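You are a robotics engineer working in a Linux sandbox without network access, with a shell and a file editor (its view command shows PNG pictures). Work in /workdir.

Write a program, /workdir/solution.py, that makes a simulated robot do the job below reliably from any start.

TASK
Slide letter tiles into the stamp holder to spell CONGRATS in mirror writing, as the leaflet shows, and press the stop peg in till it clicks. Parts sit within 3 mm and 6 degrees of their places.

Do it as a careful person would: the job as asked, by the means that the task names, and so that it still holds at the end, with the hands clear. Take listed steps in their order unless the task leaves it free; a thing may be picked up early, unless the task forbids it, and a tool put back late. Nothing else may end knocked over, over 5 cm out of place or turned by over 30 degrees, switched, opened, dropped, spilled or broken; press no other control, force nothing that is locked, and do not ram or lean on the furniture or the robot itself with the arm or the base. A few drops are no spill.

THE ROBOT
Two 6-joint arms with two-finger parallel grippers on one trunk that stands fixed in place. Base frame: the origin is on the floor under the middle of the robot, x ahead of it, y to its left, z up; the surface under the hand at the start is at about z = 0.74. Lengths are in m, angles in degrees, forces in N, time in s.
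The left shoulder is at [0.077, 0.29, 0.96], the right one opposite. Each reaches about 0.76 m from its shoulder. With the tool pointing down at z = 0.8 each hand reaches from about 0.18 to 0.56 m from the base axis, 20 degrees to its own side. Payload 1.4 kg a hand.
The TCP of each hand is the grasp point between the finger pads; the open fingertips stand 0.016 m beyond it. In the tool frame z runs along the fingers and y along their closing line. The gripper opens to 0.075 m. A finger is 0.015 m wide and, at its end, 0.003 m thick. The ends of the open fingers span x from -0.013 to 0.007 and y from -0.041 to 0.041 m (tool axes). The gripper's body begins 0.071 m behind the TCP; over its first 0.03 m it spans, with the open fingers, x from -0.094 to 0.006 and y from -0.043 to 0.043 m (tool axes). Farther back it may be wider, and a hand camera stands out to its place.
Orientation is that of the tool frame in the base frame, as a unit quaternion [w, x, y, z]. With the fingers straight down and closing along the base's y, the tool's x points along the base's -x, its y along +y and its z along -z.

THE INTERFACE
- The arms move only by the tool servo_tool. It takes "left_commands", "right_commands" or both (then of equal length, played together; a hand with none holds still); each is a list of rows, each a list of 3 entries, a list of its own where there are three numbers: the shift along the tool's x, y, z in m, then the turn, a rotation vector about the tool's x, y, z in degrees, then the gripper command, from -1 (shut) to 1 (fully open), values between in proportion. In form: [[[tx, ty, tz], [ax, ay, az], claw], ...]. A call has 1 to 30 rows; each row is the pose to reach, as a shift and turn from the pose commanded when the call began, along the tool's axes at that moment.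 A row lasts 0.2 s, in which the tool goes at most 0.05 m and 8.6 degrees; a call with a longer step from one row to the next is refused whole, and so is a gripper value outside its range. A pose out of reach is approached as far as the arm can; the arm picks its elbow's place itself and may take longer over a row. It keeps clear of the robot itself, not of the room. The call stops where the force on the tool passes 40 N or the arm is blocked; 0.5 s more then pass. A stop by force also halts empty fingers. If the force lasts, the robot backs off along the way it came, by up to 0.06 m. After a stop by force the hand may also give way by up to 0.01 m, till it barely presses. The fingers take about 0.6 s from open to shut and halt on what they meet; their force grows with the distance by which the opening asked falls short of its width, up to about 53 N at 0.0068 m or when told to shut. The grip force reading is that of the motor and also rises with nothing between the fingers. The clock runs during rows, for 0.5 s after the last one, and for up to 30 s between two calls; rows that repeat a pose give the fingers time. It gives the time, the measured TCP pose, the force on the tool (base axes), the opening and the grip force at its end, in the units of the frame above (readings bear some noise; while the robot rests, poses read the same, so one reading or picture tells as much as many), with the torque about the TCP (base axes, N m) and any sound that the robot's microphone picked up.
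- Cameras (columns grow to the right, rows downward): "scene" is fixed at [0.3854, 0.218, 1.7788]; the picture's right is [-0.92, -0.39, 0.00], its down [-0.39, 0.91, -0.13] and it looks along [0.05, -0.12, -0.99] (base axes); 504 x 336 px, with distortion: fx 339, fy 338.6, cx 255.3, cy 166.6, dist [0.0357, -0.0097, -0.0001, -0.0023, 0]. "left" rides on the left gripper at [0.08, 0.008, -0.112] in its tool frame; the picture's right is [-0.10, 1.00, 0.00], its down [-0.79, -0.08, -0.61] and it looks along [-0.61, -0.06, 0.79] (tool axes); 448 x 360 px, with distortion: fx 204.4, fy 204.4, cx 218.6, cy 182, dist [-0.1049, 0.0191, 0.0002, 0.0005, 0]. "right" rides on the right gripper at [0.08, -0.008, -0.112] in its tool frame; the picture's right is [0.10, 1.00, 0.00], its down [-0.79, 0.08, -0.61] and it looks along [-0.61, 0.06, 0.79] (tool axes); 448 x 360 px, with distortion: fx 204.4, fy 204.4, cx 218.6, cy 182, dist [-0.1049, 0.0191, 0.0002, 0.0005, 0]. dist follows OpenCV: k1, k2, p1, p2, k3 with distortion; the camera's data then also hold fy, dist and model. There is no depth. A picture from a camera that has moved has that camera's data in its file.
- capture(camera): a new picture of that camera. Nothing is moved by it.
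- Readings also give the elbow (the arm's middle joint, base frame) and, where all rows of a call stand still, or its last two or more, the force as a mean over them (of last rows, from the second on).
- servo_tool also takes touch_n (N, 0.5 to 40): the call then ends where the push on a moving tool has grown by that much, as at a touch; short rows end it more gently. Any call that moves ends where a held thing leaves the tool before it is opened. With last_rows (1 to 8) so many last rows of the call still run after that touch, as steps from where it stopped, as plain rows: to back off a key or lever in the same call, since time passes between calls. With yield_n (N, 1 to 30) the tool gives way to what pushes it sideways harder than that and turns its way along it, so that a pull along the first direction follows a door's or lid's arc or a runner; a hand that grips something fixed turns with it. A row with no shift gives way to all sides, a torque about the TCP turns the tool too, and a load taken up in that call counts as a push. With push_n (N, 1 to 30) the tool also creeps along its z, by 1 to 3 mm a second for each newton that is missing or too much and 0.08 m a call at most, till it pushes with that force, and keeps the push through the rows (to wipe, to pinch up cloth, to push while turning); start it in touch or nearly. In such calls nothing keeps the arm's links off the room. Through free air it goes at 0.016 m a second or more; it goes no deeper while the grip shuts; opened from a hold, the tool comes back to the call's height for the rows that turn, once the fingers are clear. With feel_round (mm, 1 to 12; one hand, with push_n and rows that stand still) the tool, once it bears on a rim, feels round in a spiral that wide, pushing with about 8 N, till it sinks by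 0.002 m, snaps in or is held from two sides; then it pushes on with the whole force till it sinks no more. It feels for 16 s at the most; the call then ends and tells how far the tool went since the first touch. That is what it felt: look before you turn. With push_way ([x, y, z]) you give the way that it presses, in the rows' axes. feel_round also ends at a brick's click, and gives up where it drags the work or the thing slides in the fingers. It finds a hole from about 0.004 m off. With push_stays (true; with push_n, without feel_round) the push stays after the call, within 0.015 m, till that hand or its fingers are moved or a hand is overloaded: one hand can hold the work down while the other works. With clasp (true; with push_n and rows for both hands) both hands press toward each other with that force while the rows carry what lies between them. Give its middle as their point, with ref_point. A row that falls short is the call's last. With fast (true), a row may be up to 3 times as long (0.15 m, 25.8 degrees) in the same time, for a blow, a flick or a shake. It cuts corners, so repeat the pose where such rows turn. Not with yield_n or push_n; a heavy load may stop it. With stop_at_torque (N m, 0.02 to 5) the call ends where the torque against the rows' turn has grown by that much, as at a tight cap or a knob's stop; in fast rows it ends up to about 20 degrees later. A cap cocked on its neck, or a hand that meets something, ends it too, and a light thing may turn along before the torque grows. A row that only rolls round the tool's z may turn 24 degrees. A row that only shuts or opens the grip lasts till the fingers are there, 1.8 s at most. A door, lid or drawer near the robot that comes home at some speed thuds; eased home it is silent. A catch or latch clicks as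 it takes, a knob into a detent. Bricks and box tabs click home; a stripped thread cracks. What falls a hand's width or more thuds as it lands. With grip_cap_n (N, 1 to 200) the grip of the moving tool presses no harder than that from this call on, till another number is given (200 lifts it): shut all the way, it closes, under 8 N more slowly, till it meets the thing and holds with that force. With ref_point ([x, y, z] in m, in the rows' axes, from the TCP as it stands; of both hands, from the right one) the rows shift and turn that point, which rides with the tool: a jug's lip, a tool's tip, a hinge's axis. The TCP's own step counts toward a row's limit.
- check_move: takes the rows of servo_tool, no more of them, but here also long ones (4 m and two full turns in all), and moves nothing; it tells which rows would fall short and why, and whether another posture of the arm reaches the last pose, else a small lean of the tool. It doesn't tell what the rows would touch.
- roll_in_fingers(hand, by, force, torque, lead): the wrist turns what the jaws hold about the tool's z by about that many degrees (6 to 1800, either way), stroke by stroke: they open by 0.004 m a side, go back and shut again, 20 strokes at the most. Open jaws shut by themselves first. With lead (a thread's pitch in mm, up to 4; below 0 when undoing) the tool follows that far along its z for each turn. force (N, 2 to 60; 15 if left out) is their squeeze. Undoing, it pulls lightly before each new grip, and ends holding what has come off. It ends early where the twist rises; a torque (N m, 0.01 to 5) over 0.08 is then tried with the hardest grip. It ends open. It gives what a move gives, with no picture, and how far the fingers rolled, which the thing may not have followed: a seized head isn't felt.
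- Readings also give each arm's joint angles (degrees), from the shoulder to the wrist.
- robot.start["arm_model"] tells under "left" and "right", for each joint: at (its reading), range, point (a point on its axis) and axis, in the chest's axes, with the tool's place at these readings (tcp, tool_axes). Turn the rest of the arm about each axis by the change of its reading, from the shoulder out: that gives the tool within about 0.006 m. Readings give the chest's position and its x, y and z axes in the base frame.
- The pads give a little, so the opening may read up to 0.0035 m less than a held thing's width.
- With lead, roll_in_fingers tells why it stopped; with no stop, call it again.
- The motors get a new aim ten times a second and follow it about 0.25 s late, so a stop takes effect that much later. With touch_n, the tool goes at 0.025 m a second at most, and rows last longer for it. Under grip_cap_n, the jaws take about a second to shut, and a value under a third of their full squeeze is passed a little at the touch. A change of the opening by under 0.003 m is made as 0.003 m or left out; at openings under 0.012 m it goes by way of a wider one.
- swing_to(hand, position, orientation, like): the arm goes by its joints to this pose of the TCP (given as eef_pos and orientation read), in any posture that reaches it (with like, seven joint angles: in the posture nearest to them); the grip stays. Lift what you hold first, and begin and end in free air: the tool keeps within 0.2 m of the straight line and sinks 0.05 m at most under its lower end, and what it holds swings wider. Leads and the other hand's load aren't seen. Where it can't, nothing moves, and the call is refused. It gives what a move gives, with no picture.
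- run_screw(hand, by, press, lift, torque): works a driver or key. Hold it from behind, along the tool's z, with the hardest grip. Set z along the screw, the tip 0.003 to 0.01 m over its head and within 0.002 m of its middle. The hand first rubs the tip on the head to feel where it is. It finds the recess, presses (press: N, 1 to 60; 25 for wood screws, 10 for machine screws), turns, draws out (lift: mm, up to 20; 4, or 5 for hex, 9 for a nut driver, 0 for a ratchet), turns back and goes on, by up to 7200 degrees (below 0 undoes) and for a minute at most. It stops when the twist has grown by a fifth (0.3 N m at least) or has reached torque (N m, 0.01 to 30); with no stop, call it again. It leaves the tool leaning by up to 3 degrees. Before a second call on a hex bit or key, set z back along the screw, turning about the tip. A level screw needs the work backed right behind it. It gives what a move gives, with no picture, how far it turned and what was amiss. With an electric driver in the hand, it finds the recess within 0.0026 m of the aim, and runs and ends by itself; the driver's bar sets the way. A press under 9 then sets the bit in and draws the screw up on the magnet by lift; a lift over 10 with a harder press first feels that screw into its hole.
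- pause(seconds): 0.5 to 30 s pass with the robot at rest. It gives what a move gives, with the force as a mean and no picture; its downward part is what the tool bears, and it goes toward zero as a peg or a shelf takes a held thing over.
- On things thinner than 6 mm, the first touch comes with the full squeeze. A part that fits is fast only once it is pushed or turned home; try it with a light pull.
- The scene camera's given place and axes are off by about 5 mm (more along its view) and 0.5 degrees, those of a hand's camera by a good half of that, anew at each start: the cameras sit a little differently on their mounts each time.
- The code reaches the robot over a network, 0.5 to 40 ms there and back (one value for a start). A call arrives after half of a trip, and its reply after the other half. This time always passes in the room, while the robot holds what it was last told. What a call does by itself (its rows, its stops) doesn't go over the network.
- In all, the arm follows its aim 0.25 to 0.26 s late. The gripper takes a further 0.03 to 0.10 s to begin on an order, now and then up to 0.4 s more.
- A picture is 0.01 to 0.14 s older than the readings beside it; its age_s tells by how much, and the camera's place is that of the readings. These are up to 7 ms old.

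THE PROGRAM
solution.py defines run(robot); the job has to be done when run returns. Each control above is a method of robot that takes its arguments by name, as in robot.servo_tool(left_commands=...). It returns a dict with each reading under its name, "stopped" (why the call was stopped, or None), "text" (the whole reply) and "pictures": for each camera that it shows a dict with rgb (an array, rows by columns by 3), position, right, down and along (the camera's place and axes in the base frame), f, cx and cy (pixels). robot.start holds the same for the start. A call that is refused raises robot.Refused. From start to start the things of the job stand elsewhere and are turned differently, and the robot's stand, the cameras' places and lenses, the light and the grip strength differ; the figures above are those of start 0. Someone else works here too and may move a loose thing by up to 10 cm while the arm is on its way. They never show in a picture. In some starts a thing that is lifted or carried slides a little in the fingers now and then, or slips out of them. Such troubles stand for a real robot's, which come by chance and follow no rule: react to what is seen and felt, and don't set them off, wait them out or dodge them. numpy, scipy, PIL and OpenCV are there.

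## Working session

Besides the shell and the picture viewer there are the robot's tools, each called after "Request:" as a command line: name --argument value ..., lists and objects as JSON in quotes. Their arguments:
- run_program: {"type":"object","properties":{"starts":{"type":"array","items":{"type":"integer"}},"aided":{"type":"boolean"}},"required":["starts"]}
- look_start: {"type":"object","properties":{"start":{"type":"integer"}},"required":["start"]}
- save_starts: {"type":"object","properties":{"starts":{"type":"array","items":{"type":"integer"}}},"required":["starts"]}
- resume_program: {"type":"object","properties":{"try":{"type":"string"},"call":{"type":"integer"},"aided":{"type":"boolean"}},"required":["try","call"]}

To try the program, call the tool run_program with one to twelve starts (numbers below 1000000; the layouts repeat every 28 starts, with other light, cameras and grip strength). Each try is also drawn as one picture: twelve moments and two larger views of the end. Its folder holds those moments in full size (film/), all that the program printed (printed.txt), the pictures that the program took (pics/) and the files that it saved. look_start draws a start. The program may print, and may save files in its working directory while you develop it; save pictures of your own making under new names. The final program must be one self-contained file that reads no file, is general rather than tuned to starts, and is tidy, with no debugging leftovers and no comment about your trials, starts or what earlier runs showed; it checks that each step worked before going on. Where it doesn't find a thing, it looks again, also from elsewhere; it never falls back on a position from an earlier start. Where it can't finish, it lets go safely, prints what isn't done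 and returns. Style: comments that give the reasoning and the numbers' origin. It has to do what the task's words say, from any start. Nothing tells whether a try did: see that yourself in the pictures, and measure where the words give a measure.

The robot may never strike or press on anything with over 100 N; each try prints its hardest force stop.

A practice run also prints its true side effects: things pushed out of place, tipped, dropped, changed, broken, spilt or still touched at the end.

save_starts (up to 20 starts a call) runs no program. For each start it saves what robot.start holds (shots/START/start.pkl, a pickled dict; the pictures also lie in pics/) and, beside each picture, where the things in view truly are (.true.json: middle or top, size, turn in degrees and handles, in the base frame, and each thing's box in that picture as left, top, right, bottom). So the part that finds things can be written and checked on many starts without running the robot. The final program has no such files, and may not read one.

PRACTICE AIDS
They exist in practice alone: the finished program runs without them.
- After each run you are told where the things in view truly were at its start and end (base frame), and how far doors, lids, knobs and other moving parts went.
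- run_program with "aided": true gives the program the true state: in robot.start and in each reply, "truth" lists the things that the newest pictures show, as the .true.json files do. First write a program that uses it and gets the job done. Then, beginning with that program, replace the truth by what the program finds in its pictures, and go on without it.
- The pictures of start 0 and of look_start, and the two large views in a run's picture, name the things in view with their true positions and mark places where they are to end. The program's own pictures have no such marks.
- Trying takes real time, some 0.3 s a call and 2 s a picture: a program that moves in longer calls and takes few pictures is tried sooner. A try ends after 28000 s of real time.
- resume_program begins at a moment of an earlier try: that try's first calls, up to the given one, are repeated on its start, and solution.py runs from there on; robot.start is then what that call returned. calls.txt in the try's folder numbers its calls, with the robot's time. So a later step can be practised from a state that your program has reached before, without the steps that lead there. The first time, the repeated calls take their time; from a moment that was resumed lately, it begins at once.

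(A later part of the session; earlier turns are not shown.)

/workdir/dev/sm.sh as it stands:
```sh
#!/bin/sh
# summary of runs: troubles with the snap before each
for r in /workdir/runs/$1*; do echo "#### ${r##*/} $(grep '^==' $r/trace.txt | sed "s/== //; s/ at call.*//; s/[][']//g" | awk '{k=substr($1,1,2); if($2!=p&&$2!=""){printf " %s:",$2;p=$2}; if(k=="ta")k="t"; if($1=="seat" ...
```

```bash
cd /workdir; sh dev/sm.sh 042; echo; head -50 runs/042_start123/trace.txt | cut -c1-200; cat runs/042_start123/printed.txt
```

```text
#### 042_start115 su, S:se,t,s,p, T:t,s,p, A:t,s,p, R:t,s,p, G:t,s,p, N:t,s,p, O:t,s,p, C:t,s,p, peg:t,s,pr,
  call 595 servo_tool ['heard: snap']
end {}
cpu 52 calls 603
#### 042_start117 su, S:se,t,s,p, T:t,s,p, A:t,s,p, R:t,s,p, G:t,s,p, N:t,s,p, O:t,s,p, C:t,s,p, peg:t,s,pr,
  call 577 servo_tool ['heard: snap']
end {}
cpu 52 calls 585
#### 042_start120 su, S:t,s,p, T:t,s,p, A:t,s,p, R:t,s,p, G:t,dr,t,s,p, N:t,s,p, O:t,s,p, C:t,s,p, peg:t,s,pr,
  call 592 servo_tool ['heard: snap']
end {}
cpu 54 calls 600
#### 042_start123 su, S:se,t,dr,se,t,s,p, T:t,s,p, A:t,s,p, R:t,s,p, G:t,s,p, N:t,s,p, O:t,s,p, C:t,s,p, peg:t,s,pr,
  call 544 servo_tool ['heard: snap']
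end {}
cpu 60 calls 553
#### 042_start128 su, S:se,t,dr,se,t,s,re,s,p, T:t,s,p, A:t,s,p, R:t,s,p, G:t,s,st,t,s,p, N:t,s,p, O:t,s,p, C:t,s,p, peg:t,s,pr,
 156 seat l S w20.9 share 0.88 h 0.74 est [103.8 0.4 20.2 0.9 0.1 0. ]  << S did not go into its seat
  call 657 servo_tool ['heard: snap']
end {}
cpu 64 calls 666
#### 042_start129 su, S:t,s,p, T:t,s,p, A:t,s,p, R:t,s,p, G:t,s,p, N:t,s,p, O:t,s,p, C:t,s,p, peg:t,s,pr,
  call 475 servo_tool ['heard: snap']
end {}
cpu 52 calls 482

== survey [] at call 0
   wall 0 [70.7 70.7  0. ] 767.0995349122077 missing {'S'}
== search ['S'] at call 58
  64 search l S w0.0  F [-0.9  0.6 -0.6] strain [-0.2  0.4 -0.9  0.5 -0.1  0.5]
  67 search l S w0.0  F [-2.3  0.6 -0.7] strain [ 0.1 -0.3 -0.2 -0.6 -0.1 -0.7]
  70 search l S w0.0  F [-1.8  1.5 -0.5] strain [-0.2 -0.5 -0.4  0.2 -0.4  0.4]
  73 search l S w0.0  F [ 0.5 -0.2 -0.4] strain [ 0.1 -0.  -0.2  0.3 -0.2 -0.5]
  79 search r S w0.0 share 0.93 h -1.00 est [ 214.9 -229.5    0.     0.     0.    -2.6]  F [-2.  -2.6 -0.7] strain [ 0.1 -0.2 -0.1 -0.1  0.5 -0.2]
  81 search r S w0.0 share 0.93 h -1.00 est [ 214.8 -229.5    0.     0.     0.    -2.4]  F [-2.7 -2.7 -1.1] strain [ 0.1 -0.2 -0.  -0.1  0.5 -0.3]
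== take ['S'] at call 81
== drag ['S'] at call 81
  88 approach l S w54.0 share 1.00 h -1.00 est [ 214.8 -229.3    0.     0.     0.    -2.8]  F [-2.3  1.2  1. ] strain [-0.2  0.5 -1.3  0.   0.   0.6]
  93 approach l S w0.0 share 0.97 h -1.00 est [ 214.7 -229.5    0.     0.     0.    -3.4]  F [-8.   4.3  2.2] strain [ 0.4  1.9 -1.3  0.8  0.5  0.2]
  96 approach l S w0.0 share 1.00 h -1.00 est [ 214.6 -229.5    0.     0.     0.    -3.2]  F [-6.3  2.2  2.4] strain [ 0.4  1.4 -0.4  0.4  0.9  0.7]
 102 drag l S w54.3  F [ 0.7 -0.6 -2.6] strain [ 0.1 -2.1 -0.9  0.9  0.1  0. ]
== search ['S'] at call 102
 106 search l S w54.3 share 0.98 h 0.80 est [ 143.3 -174.8    0.     0.     0.    -2.6]  F [-0.7  1.2 -1.6] strain [ 0.2 -0.4 -0.5  0.4  0.3 -0.8]
 108 search l S w54.3 share 1.00 h 0.81 est [ 143.3 -174.7    0.     0.     0.    -2.7]  F [-0.9  0.1 -0.6] strain [ 0.2 -0.4 -0.4  0.4  0.3 -0.8]
== take ['S'] at call 108
 111 approach l S w54.3 share 0.94 h -1.00 est [ 143.5 -174.7    0.     0.     0.    -3. ]  F [-2.2  0.3 -0.2] strain [ 0.2  0.1  0.  -0.3  0.3  0.7]
 115 approach l S w54.3 share 0.97 h -1.00 est [ 143.5 -174.8    0.     0.     0.    -3. ]  F [-2.4 -0.1  0.7] strain [ 0.1  1.4  0.2 -1.1  0.9  0.8]
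 121 approach l S w54.3 share 0.97 h -1.00 est [ 143.5 -174.8    0.     0.     0.    -3.2]  F [-7.4  2.5  0.6] strain [ 0.4  1.4 -0.8  0.5  0.8  0.9]
 125 take l S w20.8 share 0.93 h -1.00 inhand [ 7.3  0.1 24.2]  F [-1.2 -0.6 -2.4] strain [-0.2 -2.7 -0.6  0.5 -0.2 -0.1]
== seat ['S'] at call 125
 128 seat l S w20.8 share 0.92 h 0.75 est [102.    0.8  40.8   1.    0.4  -0. ]  F [ 1.8 -0.9 -0.7] strain [ 0.1 -1.   0.6 -1.   0.2  0.1]
 131 seat l S w20.8 share 0.92 h 0.78 est [102.6   0.9  20.8   0.4   0.1   0. ]  F [ 1.3 -0.1  1.5] strain [ 0.2  0.9  0.9 -1.1  0.5  0.4]
 135 seat l S w20.8 share 0.92 h 0.79 est [105.    0.7  20.6  -0.4   0.2   0.2]  F [ 0.6 -0.6  1.1] strain [ 0.3  0.9  0.6 -0.8  0.8  0.4]
 138 seat l S w20.8 share 0.88 h 0.79 est [105.7  -0.   14.6  -0.5   0.    0.2]  F [-2.6  0.6  3.3] strain [-0.4  1.4 -0.3 -0.8 -0.9 -0.1]
 142 let_go l S w37.8 share 0.95 h 0.79 est [105.7  -0.4  14.    0.    0.    0.6]  F [-0.8 -0.5 -2.6] strain [ 0.2 -1.5 -1.3  1.2  0.3  0.1]
== slide ['S'] at call 142
 145 slide l S w53.9 share 1.00 h 0.97 est [105.8  -0.2  14.    0.    0.    0.5]  F [-0.3  0.5  1.5] strain [-0.1  1.5  0.6 -0.4 -0.4 -0.7]
 163 slide l S w54.1 share 1.00 h 0.87 est [-89.6   0.2  14.    0.    0.    0.2]  F [-2.6  0.9 -0.7] strain [-0.  -0.1 -0.1  0.   0.6  0.3]
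 165 slide l S w54.1 share 1.00 h 0.88 est [-89.6   0.3  14.    0.    0.    0.5]  F [-2.   1.  -0.4] strain [-0.  -0.1 -0.1  0.   0.6  0.3]
== take ['T'] at call 165
 168 approach l T w54.1 share 0.95 h -1.00 est [-211.5 -128.6    0.     0.     0.   -30.8]  F [ 0.7 -1.   0.3] strain [-0.1 -0.1 -0.1 -0.1  0.2  0.6]
 171 approach l T w54.1 share 1.00 h -1.00 est [-211.5 -128.6    0.     0.     0.   -30.8]  F [0.2 1.3 1.4] strain [-0.2  1.4  0.4 -0.8  0.6  0.9]
 174 approach l T w54.1 share 0.95 h -1.00 est [-211.5 -128.5    0.     0.     0.   -30.8]  F [-3.8  5.3  1. ] strain [-0.3  1.3 -0.4 -0.7  0.6  0.8]
 177 approach l T w54.1 share 1.00 h -1.00 est [-211.5 -128.5    0.     0.     0.   -30.9]  F [-1.   3.5  1.4] strain [-0.3  1.3 -0.4  0.7  0.6  0.7]
 181 take l T w20.8 share 0.97 h -1.00 inhand [ 5.4  0.  25.4]  F [ 0.4 -0.1 -1.7] strain [ 0.1 -2.2 -1.2  0.8 -0.1 -0. ]
== seat ['T'] at call 181
 184 seat l T w20.8 share 0.97 h 0.87 est [102.5   2.6  41.7   0.9  -0.    0.1]  F [-0.6 -0.7  0.1] strain [ 0.2  0.2 -0.  -0.8  0.3  0.1]
 187 seat l T w20.8 share 1.00 h 0.82 est [103.2   0.8  21.4   0.6  -0.   -0.1]  F [0.9 0.1 1.8] strain [ 0.1  1.   0.9 -1.   0.9  0.3]
 190 seat l T w20.8 share 0.97 h 0.83 est [102.    0.7  20.9   0.6   0.2  -0.7]  F [ 1.  -0.3  1.7] strain [ 0.4  1.   0.8 -0.8  1.   0.9]
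 193 seat l T w20.8 share 1.00 h 0.82 est [102.9   0.1  14.4   0.8  -0.   -0.1]  F [ 0.8 -0.6  6.3] strain [ 0.2  1.3  1.2 -1.7 -0.1 -0.8]
 197 let_go l T w37.8 share 0.97 h 0.86 est [102.9   0.2  14.    0.    0.   -1. ]  F [-0.1  0.8 -2. ] strain [-0.  -1.8 -1.1  0.9  0.2  0.3]
== slide ['T'] at call 197
 200 slide l T w53.9 share 0.89 h 0.97 est [102.9  -0.1  14.    0.    0.   -0.7]  F [1.  0.3 2. ] strain [ 0.1  1.1  0.9 -0.8 -0.5 -0.6]
 217 slide l T w54.1 share 0.94 h 0.88 est [-68.4  -0.2  14.    0.    0.    0.5]  F [ 0.4 -0.6 -0.4] strain [ 0.2 -0.1  0.   0.1  0.6  0.5]
 219 slide l T w54.1 share 1.00 h 0.89 est [-68.4  -0.2  14.    0.    0.    1. ]  F [0.3 0.4 0.4] strain [ 0.2 -0.1  0.   0.1  0.6  0.5]
== take ['A'] at call 219
```

View /workdir/runs/042_start123/film.png

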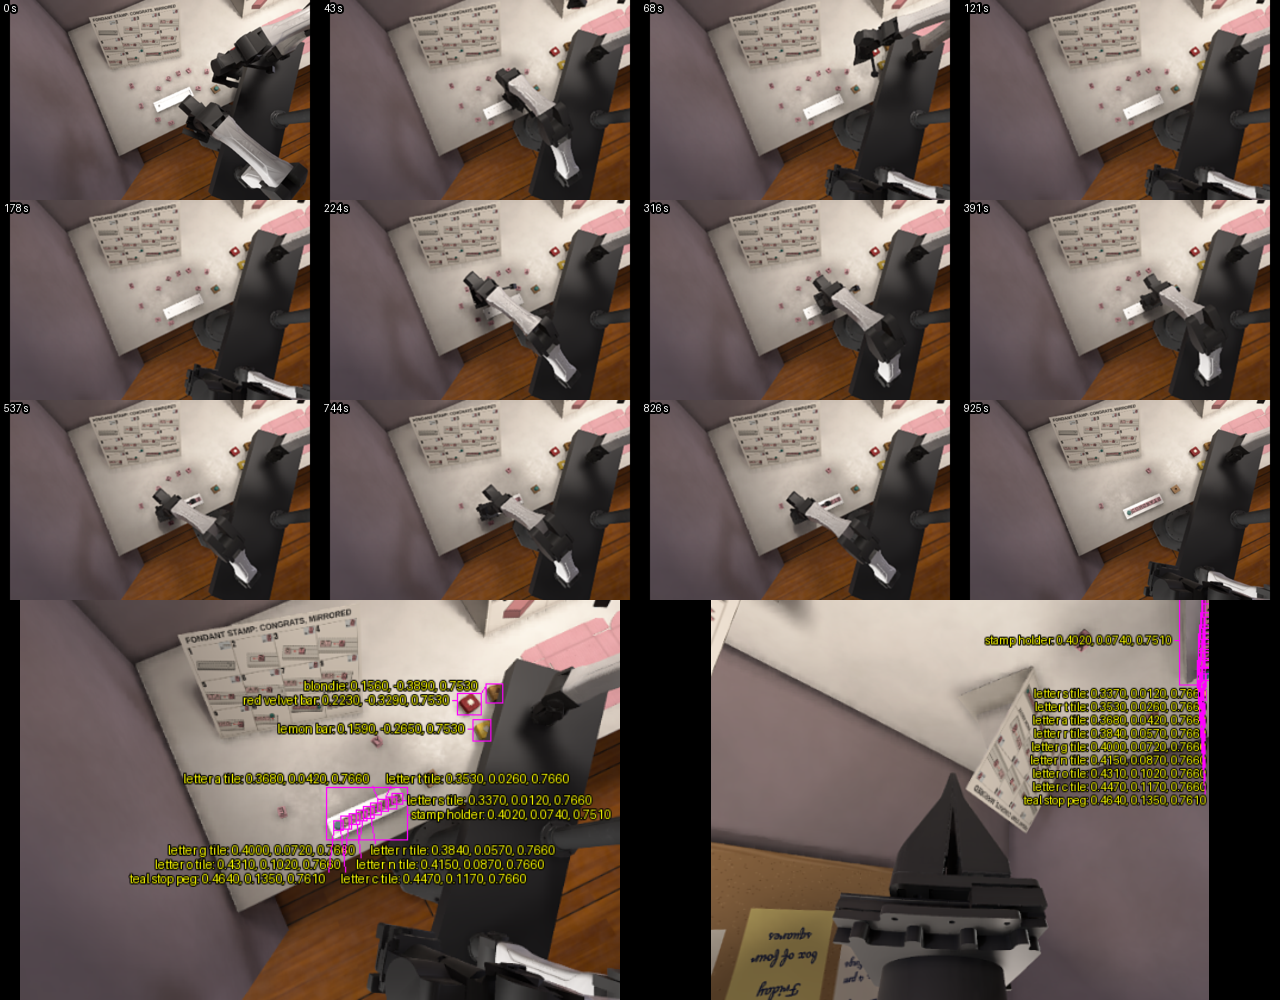

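```bash
cd /workdir; cat dev/parts/a_geom.py dev/parts/b_shapes.py
```

```text
"""Set CONGRATS in mirror writing in the stamp holder and lock it with the stop peg.

The arms are soft and read their pose wrongly by degrees, while a tile fits the holder
with under 2 mm to spare. So one Kalman filter (World) learns the arms' errors and the
things' places together from the hand cameras, and every step is aimed, and afterwards
checked, by a picture.

Lengths are in mm and angles in degrees. The room frame is the base frame, but with
z counted from the table top.
"""
import contextlib
import itertools

import cv2
import numpy as np
from scipy import ndimage
from scipy.spatial import ConvexHull
from scipy.spatial.transform import Rotation

# ---------------------------------------------------------------------------- poses

X, Y, Z = np.eye(3)
TABLE = 740 * Z


def frame(position=(0, 0, 0), rotation=(0, 0, 0)):
    """4 x 4 poses from positions and rotation vectors; leading axes broadcast."""
    p, r = np.broadcast_arrays(np.asarray(position, float), np.asarray(rotation, float))
    pose = np.zeros(p.shape[:-1] + (4, 4))
    turned = Rotation.from_rotvec(np.radians(r.reshape(-1, 3))).as_matrix()
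    pose[..., :3, :3] = turned.reshape(p.shape + (3,))
    pose[..., :3, 3] = p
    pose[..., 3, 3] = 1
    return pose


def turn(axis, angle):
    return frame(rotation=np.multiply.outer(angle, axis))


def twist(pose):
    """The position and rotation vector of poses, as six numbers."""
    r = Rotation.from_matrix(pose[..., :3, :3].reshape(-1, 3, 3)).as_rotvec(degrees=True)
    return np.concatenate([pose[..., :3, 3], r.reshape(pose.shape[:-2] + (3,))], -1)


def apply(pose, points):
    """The points (n x 3) as each of the poses places them."""
    return points @ np.swapaxes(pose[..., :3, :3], -1, -2) + pose[..., None, :3, 3]


def heading(pose):
    return np.degrees(np.arctan2(pose[..., 1, 0], pose[..., 0, 0]))


def norm(v):
    return np.linalg.norm(v, axis=-1)


def unit(v):
    return v / np.maximum(norm(v), 1e-9)[..., None]


inv = np.linalg.inv


def hanging(position, yaw, tilt=0, lean=0):
    """Tool poses with the fingers down and the camera looking towards yaw.

    tilt swings the fingertips towards yaw, about their closing line; lean sideways.
    """
    return frame(position) @ turn(Z, yaw) @ turn(-Y, tilt) @ turn(X, lean) @ turn(Y, 180)


# ----------------------------------------------------------------------- kinematics

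# The chain of robot.start["arm_model"], restated with all joints at zero: turntable,
# shoulder, elbow, wrist pitch, wrist yaw, roll. The limits leave room for friction.
SIDE = {"left": 1, "right": -1}
LINKS = np.array([(0, 0, 0), (20, 0, 0), (0, 0, 264), (-60, 0, 245), (0, 0, 74), (0, 0, 0)])
AXES = np.array([Z, Y, Y, Y, X, Z])
TCP = np.array([44, 0, 166.3])
LOW = np.array([-100, -40, 21, -84, -60, -114])
HIGH = np.array([100, 112, 165, 84, 60, 114])
# Rough masses (kg) and mass centres of the links. Only their proportions count: what
# a given load does to a joint is learned on the way.
MASSES = np.array([0, 1.5, 1.0, 0.45, 0.4, 0.7])
CENTRES = np.array([(0, 0, 0), (0, 0, 132), (-30, 0, 122), (0, 0, 52), (0, 0, 0), (5, 0, 60)])


def shoulder(hand):
    return np.array([60, 300 * SIDE[hand], 220.0])


def chain(hand, q):
    """The frames of the six joints and of the tool."""
    frames = [frame(shoulder(hand))]
    for link, axis, angle in zip(LINKS, AXES, np.moveaxis(q, -1, 0)):
        frames.append(frames[-1] @ frame(link, np.multiply.outer(angle, axis)))
    return np.stack(frames[1:] + [frames[-1] @ frame(TCP)], -3)


def forward(hand, q):
    return chain(hand, q)[..., -1, :, :]


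def backward(hand, pose, straightest):
    """Elbow-up joint angles. With the elbow at its straightest, the pose may fall short."""
    wrist = pose[..., :3, 3] - pose[..., :3, :3] @ TCP - shoulder(hand)
    table = np.degrees(np.arctan2(wrist[..., 1], wrist[..., 0]))
    m = turn(-Z, table) @ pose
    pitch = np.arctan2(m[..., 0, 2], m[..., 2, 2]) % (2 * np.pi)
    out = norm(wrist[..., :2]) - LINKS[1, 0] - LINKS[4, 2] * np.sin(pitch)
    up = wrist[..., 2] - LINKS[4, 2] * np.cos(pitch)
    upper, fore = norm(LINKS[2:4])
    crank = np.arctan2(-LINKS[3, 0], LINKS[3, 2])
    bend = np.arccos(np.clip((out**2 + up**2 - upper**2 - fore**2) / (2 * upper * fore), -1, 1))
    bend = np.maximum(bend, np.radians(straightest) - crank)
    lift = np.arctan2(out, up) - np.arctan2(fore * np.sin(bend), upper + fore * np.cos(bend))
    elbow = bend + crank
    yaw, roll = -np.arcsin(np.clip(m[..., 1, 2], -1, 1)), np.arctan2(m[..., 1, 0], m[..., 1, 1])
    return np.stack([table, *np.degrees([lift, elbow, pitch - lift - elbow, yaw, roll])], -1)


def slack(q):
    """How far the joint nearest to its limit is from it."""
    return np.minimum(q - LOW, HIGH - q).min(-1)


def load(q):
    """The torque (N m) that the arm's weight puts on each joint."""
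    frames = chain("left", q)[..., :6, :3, :]
    centres = np.einsum("...jab,jb->...ja", frames[..., :3], CENTRES) + frames[..., 3]
    moment = np.flip(np.cumsum(np.flip(MASSES[:, None] * centres, -2), -2), -2)
    moment -= np.cumsum(MASSES[::-1])[::-1, None] * frames[..., 3]
    return np.einsum("...ja,...jab,jb->...j", np.cross(moment, -9.81e-3 * Z), frames[..., :3], AXES)


def jacobian(hand, q, point):
    """How a frame fixed to the tool moves, in its own axes, per degree of each joint."""
    poses = forward(hand, q + np.vstack([np.zeros(6), 0.01 * np.eye(6)])) @ point
    return twist(inv(poses[0]) @ poses[1:]).T / 0.01


def room(position):
    return 1000 * np.array(position) - TABLE


def read_joints(hand, reply):
    """The joint angles read to 0.1 degrees only, so the finer TCP reading is blended in."""
    j, s = reply[hand + "_joint angles"], -SIDE[hand]
    q = np.array([s * j[0], j[1], j[3], j[4], s * (j[5] - 90), s * j[6]])
    tool = forward(hand, q)
    moves = tool[:3, :3] @ jacobian(hand, q, np.eye(4))[:3]
    miss = room(reply[hand + "_eef_pos"]) - tool[:3, 3]
    return q + moves.T @ np.linalg.solve(moves @ moves.T + 3 * np.eye(3), miss)


# --------------------------------------------------------------------------- shapes
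# All sizes were measured in calibrated close-ups. Each thing's origin is the middle of
# its underside.


def combinations(*ranges):
    return np.array(list(itertools.product(*ranges)), float).T


def box(x0, x1, y0, y1, z0, z1):
    return combinations((x0, x1), (y0, y1), (z0, z1)).T


def level(outline, z):
    return np.array([(x, y, z) for x, y in outline], float)


def prism(outline, z0, z1):
    return np.vstack([level(outline, z0), level(outline, z1)])


def arc(x, y, rx, ry, start=0, end=360):
    angles = np.radians(np.linspace(start, end, round(abs(end - start) / 22.5) + 1))
    return [(x + rx * np.cos(a), y + ry * np.sin(a)) for a in angles]


def bevelled(x, y):
    """A rectangle's closed outline, with 1 mm off its corners."""
    side = [(x, 1 - y), (x, y - 1), (x - 1, y), (1 - x, y)]
    return side + [(-a, -b) for a, b in side] + side[:1]


def wires(outline, z0, z1):
    """All edges of the prism over a closed outline."""
    low, high = level(outline, z0), level(outline, z1)
    return [low, high, *zip(low[1:], high[1:])]


def pieces(lines, length):
    """Cut polylines into pieces of about this length; gives their middles and spans."""
    middles, spans = [], []
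    for a, b in (pair for line in lines for pair in zip(line, line[1:])):
        a, span = np.array(a, float), np.subtract(b, a)
        n = max(1, round(norm(span) / length))
        middles += [a + span * (i + 0.5) / n for i in range(n)]
        spans += [span / n] * n
    return np.array(middles), np.array(spans)


class Solid:
    """A union of convex parts, each given by its corners."""

    def __init__(self, *parts):
        faces = [np.unique(ConvexHull(part).equations.round(5), axis=0) for part in parts]
        self.corners = np.vstack(parts)
        self.faces = np.vstack(faces)
        self.firsts = np.cumsum([0] + [len(f) for f in faces[:-1]])

    def heights(self, points):
        return points @ self.faces[:, :3].T + self.faces[:, 3]

    def distance(self, points):
        """Negative inside; outside never more than the true distance."""
        batches = np.array_split(points.reshape(-1, 3), points.size // 9000 + 1)  # to spare memory
        gaps = [np.maximum.reduceat(self.heights(p), self.firsts, -1).min(-1) for p in batches]
        return np.concatenate(gaps).reshape(points.shape[:-1])

    def entry(self, eye, points, swell=0.0):
        """Where the rays from the eye (0) through the points (1) enter; inf if never."""
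        a, b = self.heights(eye) - swell, self.heights(points) - swell
        t = a / np.where(a == b, -1e-9, a - b)
        enter = np.maximum.reduceat(np.where(a > b, t, -np.inf), self.firsts, -1)
        leave = np.minimum.reduceat(np.where(a > b, np.inf, t), self.firsts, -1)
        return np.where((enter < leave) & (leave > 0), enter, np.inf).min(-1)


# A tile is a pink cube on a foot that stands out along y, with a dark letter on top.
HALF, TILE_TOP, FOOT_Y, FOOT_TOP, LETTER_Z = 11, 20.4, 16, 3.4, 21.75
BODY, FOOT = bevelled(HALF, HALF), bevelled(HALF, FOOT_Y)
TILE_EDGES = pieces(wires(BODY, 0.3, TILE_TOP) + wires(FOOT, 0.3, FOOT_TOP), 5)
TILE_RIM = pieces([level(BODY, TILE_TOP)], 5)
TILE = Solid(np.vstack([prism(BODY, 0.3, TILE_TOP), TILE_RIM[0]]), prism(FOOT, 0.3, FOOT_TOP))
# The middle lines of the letters, mirrored as on the tiles, upright along y. E and Y
# are spare tiles: they are known so as not to be taken for others.
STROKE = 2.6
HALF_S = [(-5.4, 5.3), (-3, 7.1), (0, 7.6), (3.2, 7.1), (5.8, 5), (6.2, 2.6), (4.2, 0.5), (0, 0)]
GLYPHS = {
    "S": [HALF_S, [(-x, -y) for x, y in HALF_S]],
    "T": [[(-6.6, 7.4), (6.6, 7.4)], [(0, 7.4), (0, -7.4)]],
    "A": [[(-7, -7.4), (-0.4, 7.4), (0.4, 7.4), (7, -7.4)], [(-5, -3.3), (5, -3.3)]],
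    "R": [[(5.3, -7.4), (5.3, 7.5), *arc(-1.5, 3.6, 4.2, 3.9, 90, 270), (5.3, -0.3)],
          [(-1, -1), (-6, -7.4)]],
    "G": [[*arc(0.3, 0, 6.7, 7.5, 135, -178), (-0.2, -0.3)]],
    "N": [[(-6, 7.4), (-6, -7.4)], [(-5.3, -7.4), (5.3, 7.4)], [(6, 7.4), (6, -7.4)]],
    "O": [arc(0, 0, 6.7, 7.5)],
    "C": [arc(-0.3, 0, 6.7, 7.5, -135, 135)],
    "E": [[(-5, 7.5), (5.3, 7.5), (5.3, -7.5), (-5, -7.5)], [(5.3, 0), (-3.3, 0)]],
    "Y": [[(-6.3, 7.4), (0, -0.5), (6.3, 7.4)], [(0, -0.5), (0, -7.4)]],
}
GLYPH_LINES = {letter: pieces([level(line, LETTER_Z) for line in lines], 3)
               for letter, lines in GLYPHS.items()}
REVERSIBLE = "SNO"  # these look the same upside down
WORD = "CONGRATS"[::-1]  # the leaflet's order: the S goes in first, to the closed end

# The holder is a T slot along x, closed at -x. At +x its lips are cut away, which leaves
# a flared bay for loading, with the peg's hole in its floor.
END, FLANK, FLOOR, WALL_TOP, LIP_TOP = 111, 29, 14, 18.1, 21
STOP, SLOT, LIP_END, THROAT, MOUTH, HOLE = -101.2, 11.7, 73.1, 16.4, 18.5, 87.1
LIP = [(STOP, SLOT), (67.6, SLOT), (LIP_END, 14.5), (LIP_END, FLANK), (-END, FLANK)]
WALL = [(LIP_END, FLANK), (LIP_END, THROAT), (END, MOUTH), (END, FLANK), (LIP_END, FLANK)]
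MIRROR = np.array([1, -1, 1])
HALF_PARTS = [prism(LIP, WALL_TOP, LIP_TOP), prism(WALL, 0, WALL_TOP),
              box(-END, LIP_END, THROAT, FLANK, 0, WALL_TOP)]
HALF_LINES = [level([(STOP, 0), *LIP, (-END, 0)], LIP_TOP), level(LIP[:2], WALL_TOP),
              level(WALL, WALL_TOP), level([*WALL[1:3], (END, 0)], FLOOR),
              level([(-END, 0), (-END, FLANK), (END, FLANK), (END, 0)], 0),
              level([(STOP, 0), (STOP, SLOT)], FLOOR), prism([(END, MOUTH)], FLOOR, WALL_TOP),
              prism([(END, FLANK)], 0, WALL_TOP), prism([(-END, FLANK)], 0, LIP_TOP)]
HOLDER = Solid(box(-END, END, -FLANK, FLANK, 0, FLOOR), box(-END, STOP, -FLANK, FLANK, 0, LIP_TOP),
               *HALF_PARTS, *(part * MIRROR for part in HALF_PARTS))
HOLDER_EDGES = pieces([*HALF_LINES, *(line * MIRROR for line in HALF_LINES),
                       level(arc(HOLE, 0, 5.5, 5.5), FLOOR)], 9)

PLACES = {name: -90 + 21.9 * i for i, name in enumerate(WORD)}  # shoulder to shoulder
ROW = Solid(box(-END, END, -HALF, HALF, FLOOR, FLOOR + TILE_TOP))  # the room for tiles

# The peg is a teal knob on a pin; it stands in a wooden block as high as the holder's floor.
PIN, KNOB, PEG_TOP = 8, 11, 29
PEG = Solid(prism(arc(0, 0, KNOB, KNOB), PIN, PEG_TOP), prism(arc(0, 0, 4, 4), 0, PIN))
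PEG_EDGES = pieces(wires(arc(0, 0, KNOB, KNOB), PIN, PEG_TOP), 6)
BLOCK = Solid(prism(arc(0, 0, 29, 29), 0, FLOOR))  # 40 mm square, turned any way

SOLIDS = {"holder": HOLDER, "peg": PEG, **dict.fromkeys(GLYPHS, TILE)}
EDGES = {"holder": HOLDER_EDGES, "peg": PEG_EDGES, **dict.fromkeys(GLYPHS, TILE_EDGES)}

CORE = combinations((-7, 0, 7), (-7, 0, 7), (11, 17)).T  # well inside a tile, and the knob too

PINCH = 14 * Z  # about where the jaws hold a thing
TIP = 16  # the fingertips stand this far beyond the TCP
FULL_WIDTH = 75


def finger(width):
    """A wedge that thickens outwards and away from the camera, in tool axes."""
    y = width / 2
    return np.vstack([box(-4, 6, y, y + 3, TIP, TIP), box(-55, 6, y, y + 28, -60, -60)])


def ribs(width, count):
    """This many points along each long edge of both fingers."""
    points = np.linspace(*np.split(finger(width), 2), count).reshape(-1, 3)
    return np.unique(np.vstack([points, points * MIRROR]), axis=0)


def gripper(width):
    """The fingers at this opening, their slides, the body and its motor."""
    y = width / 2 + 30
    return [finger(width), finger(width) * MIRROR, box(-60, 6, -y, y, -72, -58),
            box(-94, 6, -43, 43, -102, -68), box(-76, -12, -32, 32, -200, -100)]


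# The plate that the arms stand on overhangs the table and hides what lies near it.
PLATE = Solid(box(-200, 182, -600, 600, 60, 107))
CAMERA = Rotation.from_rotvec([0, -0.65, 0]).apply(box(-17, 17, -26, 26, -17, 17)) + (88, 0, -122)
```

```bash
cd /workdir; cat dev/parts/c_picture.py
```

```text
# ------------------------------------------------------------------------- pictures


def templates():
    """Every letter at every 5 degrees, as a zero-mean unit pattern within the top face."""
    grid = np.arange(-10, 11.0)
    spots = np.stack(np.meshgrid(grid, grid, [0], indexing="ij"), -1).reshape(-1, 3)
    disc = norm(spots) < 10.5
    turned = apply(turn(-Z, YAWS), spots[disc])[..., None, :2]
    patterns = []
    for lines in GLYPHS.values():
        dots = pieces(lines, 0.7)[0]
        ink = np.clip((STROKE / 2 - norm(turned - dots).min(-1)) / 2 + 0.5, 0, 1)
        patterns.append(unit(ink - ink.mean(-1, keepdims=True)))
    return disc, np.array(patterns)


YAWS = np.arange(0, 360, 5.0)
DISC, TEMPLATES = templates()
STEP = 0.25  # px between the samples across an edge
BEARINGS = np.array(arc(0, 0, 1, 1, 0, 157.5))


class View:
    """A hand camera's lens, and the arm's state, as a picture was taken."""

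    def __init__(self, data, arm):
        self.hand, self.q, self.aim = arm.hand, arm.q, arm.aim
        self.gripper = Solid(*gripper(arm.width))
        self.focal = np.array([data["f"], data["fy"]])
        self.centre = np.array([data["cx"], data["cy"]])
        self.lens = np.array(data["dist"], float)
        self.size = np.array(np.shape(data["rgb"])[1::-1])

    def project(self, points):
        """Pixels of points in the camera's frame. The lens model holds up to r2 = 3.5."""
        xy = points[..., :2] / np.maximum(points[..., 2:], 1)
        r2 = np.minimum((xy * xy).sum(-1, keepdims=True), 3.5)
        k1, k2, p1, p2, k3 = self.lens
        bent = xy * (1 + r2 * (k1 + r2 * (k2 + r2 * k3)))
        bent += 2 * xy.prod(-1, keepdims=True) * (p1, p2) + (r2 + 2 * xy * xy) * (p2, p1)
        return bent * self.focal + self.centre

    def shows(self, points, margin=5):
        pixels = self.project(points)
        return (points[..., 2] > 30) & ((pixels > margin) & (pixels < self.size - margin)).all(-1)

    def meet(self, camera, pixel, z):
        """Where the ray through a pixel meets the height z; None if it points up."""
        flat = ((pixel - self.centre) / self.focal).reshape(1, 1, 2)
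        ray = camera[:3, :3] @ np.append(cv2.undistortPoints(flat, np.eye(3), self.lens), 1)
        return camera[:3, 3] + ray * (z - camera[2, 3]) / ray[2] if ray[2] < -0.1 else None

    def detail(self, camera, point):
        """Pixels per mm on a level surface at a point, the foreshortened way."""
        ray = camera[..., :3, 3] - point
        return self.focal[0] * ray[..., 2] / norm(ray) ** 2


class Picture(View):
    """A view with its pixels."""

    def __init__(self, data, arm):
        super().__init__(data, arm)
        rgb = np.asarray(data["rgb"], np.float32)
        # The brightest unsaturated pixels are the grey table; they give the colour cast.
        bright = rgb.mean(2)
        grey = (bright < 245) & (np.ptp(rgb, axis=2) < 0.3 * bright)
        grey &= bright >= np.percentile(bright[grey], 70) if grey.any() else False
        if grey.any():
            rgb = rgb / np.median(rgb[grey] / bright[grey][:, None], 0)
        self.light = rgb.mean(2)
        self.red, self.blue = rgb[..., 0] - rgb[..., 1], rgb[..., 2] - rgb[..., 1]

    def sample(self, image, pixels):
        return ndimage.map_coordinates(image, [pixels[..., 1], pixels[..., 0]], order=1,
                                       mode="nearest")

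    def blobs(self, colour):
        """The pixels of each patch of "pink" or "teal" that lies wholly in the picture."""
        red, blue, light = (cv2.GaussianBlur(c, (0, 0), 0.8)
                            for c in (self.red, self.blue, self.light + 8))
        # Tiles are a third redder than green; wood is so too, but lacks their blue.
        mask = (red > 0.15 * light) & (blue > 0) if colour == "pink" else red < -0.3 * light
        mask = ndimage.binary_fill_holes(ndimage.binary_closing(mask))
        count, labels, stats, _ = cv2.connectedComponentsWithStats(mask.astype(np.uint8))
        return [np.argwhere(labels == k)[:, ::-1] for k in range(1, count)
                if 30 < stats[k, 4] < 9000 and (stats[k, :2] > 2).all()
                and (stats[k, :2] + stats[k, 2:4] < self.size - 2).all()]

    def misfit(self, camera, blob, solid, poses):
        """How badly a blob's widths in eight directions suit the solid at each pose.

        Size counts less than shape, as it goes with the camera's uncertain height.
        """
        seen = np.ptp(blob @ BEARINGS.T, axis=0) + 3  # the colour test trims 3 px off
        due = np.ptp(self.project(apply(inv(camera) @ poses, solid.corners)) @ BEARINGS.T, axis=-2)
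        ratio = np.log(seen / np.maximum(due, 1))
        return np.hypot(ratio.std(-1), ratio.mean(-1) / 3)

    def read_tile(self, camera, blob):
        """A pink blob's letter, pose and score; None unless it reads beyond doubt."""
        middle = self.meet(camera, blob.mean(0), 9)
        if middle is None or self.detail(camera, middle) < 0.28:
            return None
        middle[2] = 0
        # The outline tells the foot's direction, which an O alone would not.
        misfit = self.misfit(camera, blob, TILE, frame(middle) @ turn(Z, YAWS))
        if misfit.min() > 0.08:
            return None
        grid = np.arange(-13, 14.0)
        spots = middle + np.stack(np.meshgrid(grid, grid, [LETTER_Z], indexing="ij"), -1)
        top = self.sample(self.light, self.project(apply(inv(camera), spots[:, :, 0])))
        windows = np.lib.stride_tricks.sliding_window_view(-top, (21, 21)).reshape(49, -1)[:, DISC]
        match = TEMPLATES @ unit(windows - windows.mean(1, keepdims=True)).T
        score = match - 2.5 * (misfit - misfit.min())[:, None]
        letter, yaw, shift = np.unravel_index(score.argmax(), score.shape)
        lead = score.max() - np.delete(score, letter, 0).max()
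        pose = frame(middle + (shift // 7 - 3, shift % 7 - 3, 0), YAWS[yaw] * Z)
        # Drawings on the leaflet and half-hidden tiles score up to 0.7.
        sure = score.max() > 0.72 and lead > 0.06
        return (list(GLYPHS)[letter], pose, score.max()) if sure else None

    def read_peg(self, camera, blob):
        """The same for a teal blob. The peg is told from its drawings by the wood round it."""
        middle = self.meet(camera, blob.mean(0), FLOOR + KNOB)
        if middle is None or self.detail(camera, middle) < 0.28:
            return None
        pose = frame((*middle[:2], FLOOR - PIN))
        ring = self.project(apply(inv(camera) @ pose, level(arc(0, 0, 16, 16), PIN)))
        wood = np.mean(self.sample(self.red - self.blue - 0.25 * self.light, ring) > 0)
        sure = wood > 0.4 and self.misfit(camera, blob, PEG, pose) < 0.12
        return ("peg", pose, wood) if sure else None

    def tint(self, name, pixels):
        """How well the colour at these pixels suits a tile, or the peg; 1 will do.

        Tiles measure 0.3, half of that in glare, and the peg -0.5.
        """
        red, light = self.sample(self.red, pixels), self.sample(self.light, pixels) + 8
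        return red.sum() / (light.sum() + 1) / (-0.2 if name == "peg" else 0.12)

    def responses(self, kind, pixels, spans, normals, offsets):
        """How clearly an edge of this kind lies at each offset along each normal; 1 will do.

        Contrast is taken relative to the light there, so that shadows do not matter. The
        divisors are the faintest contrasts that stand out from a picture's grain.
        """
        along = np.linspace(-0.35, 0.35, 5)[:, None] * spans[:, None, None]
        spots = pixels[:, None, None] + offsets[:, None, None] * normals[:, None, None] + along
        light = self.sample(self.light, spots).mean(2)

        def slope(profile, sigma, order):
            per_step = ndimage.gaussian_filter1d(profile, sigma / STEP, 1, order, mode="nearest")
            return per_step / STEP**order

        ambient = light.mean(1, keepdims=True) + 12
        if kind == "metal":  # shiny: a step either way, or a thin line
            return np.hypot(slope(light, 0.6, 1), 1.3 * slope(light, 0.75, 2)) / ambient / 0.025
        if kind == "ink":
            return slope(light, 1.0, 2) / ambient / 0.04
        if kind == "crease":
            return np.abs(slope(light, 0.7, 1)) / ambient / 0.04
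        # A coloured thing's outline. In the hand's shadow, brightness tells more than colour.
        colour = self.sample(self.red, spots).mean(2) * (1 if kind == "pink" else -1)
        fading = np.maximum(-slope(colour, 0.7, 1), 0)
        return np.hypot(fading / 0.03, slope(light, 0.7, 1) / 0.06) / ambient
```

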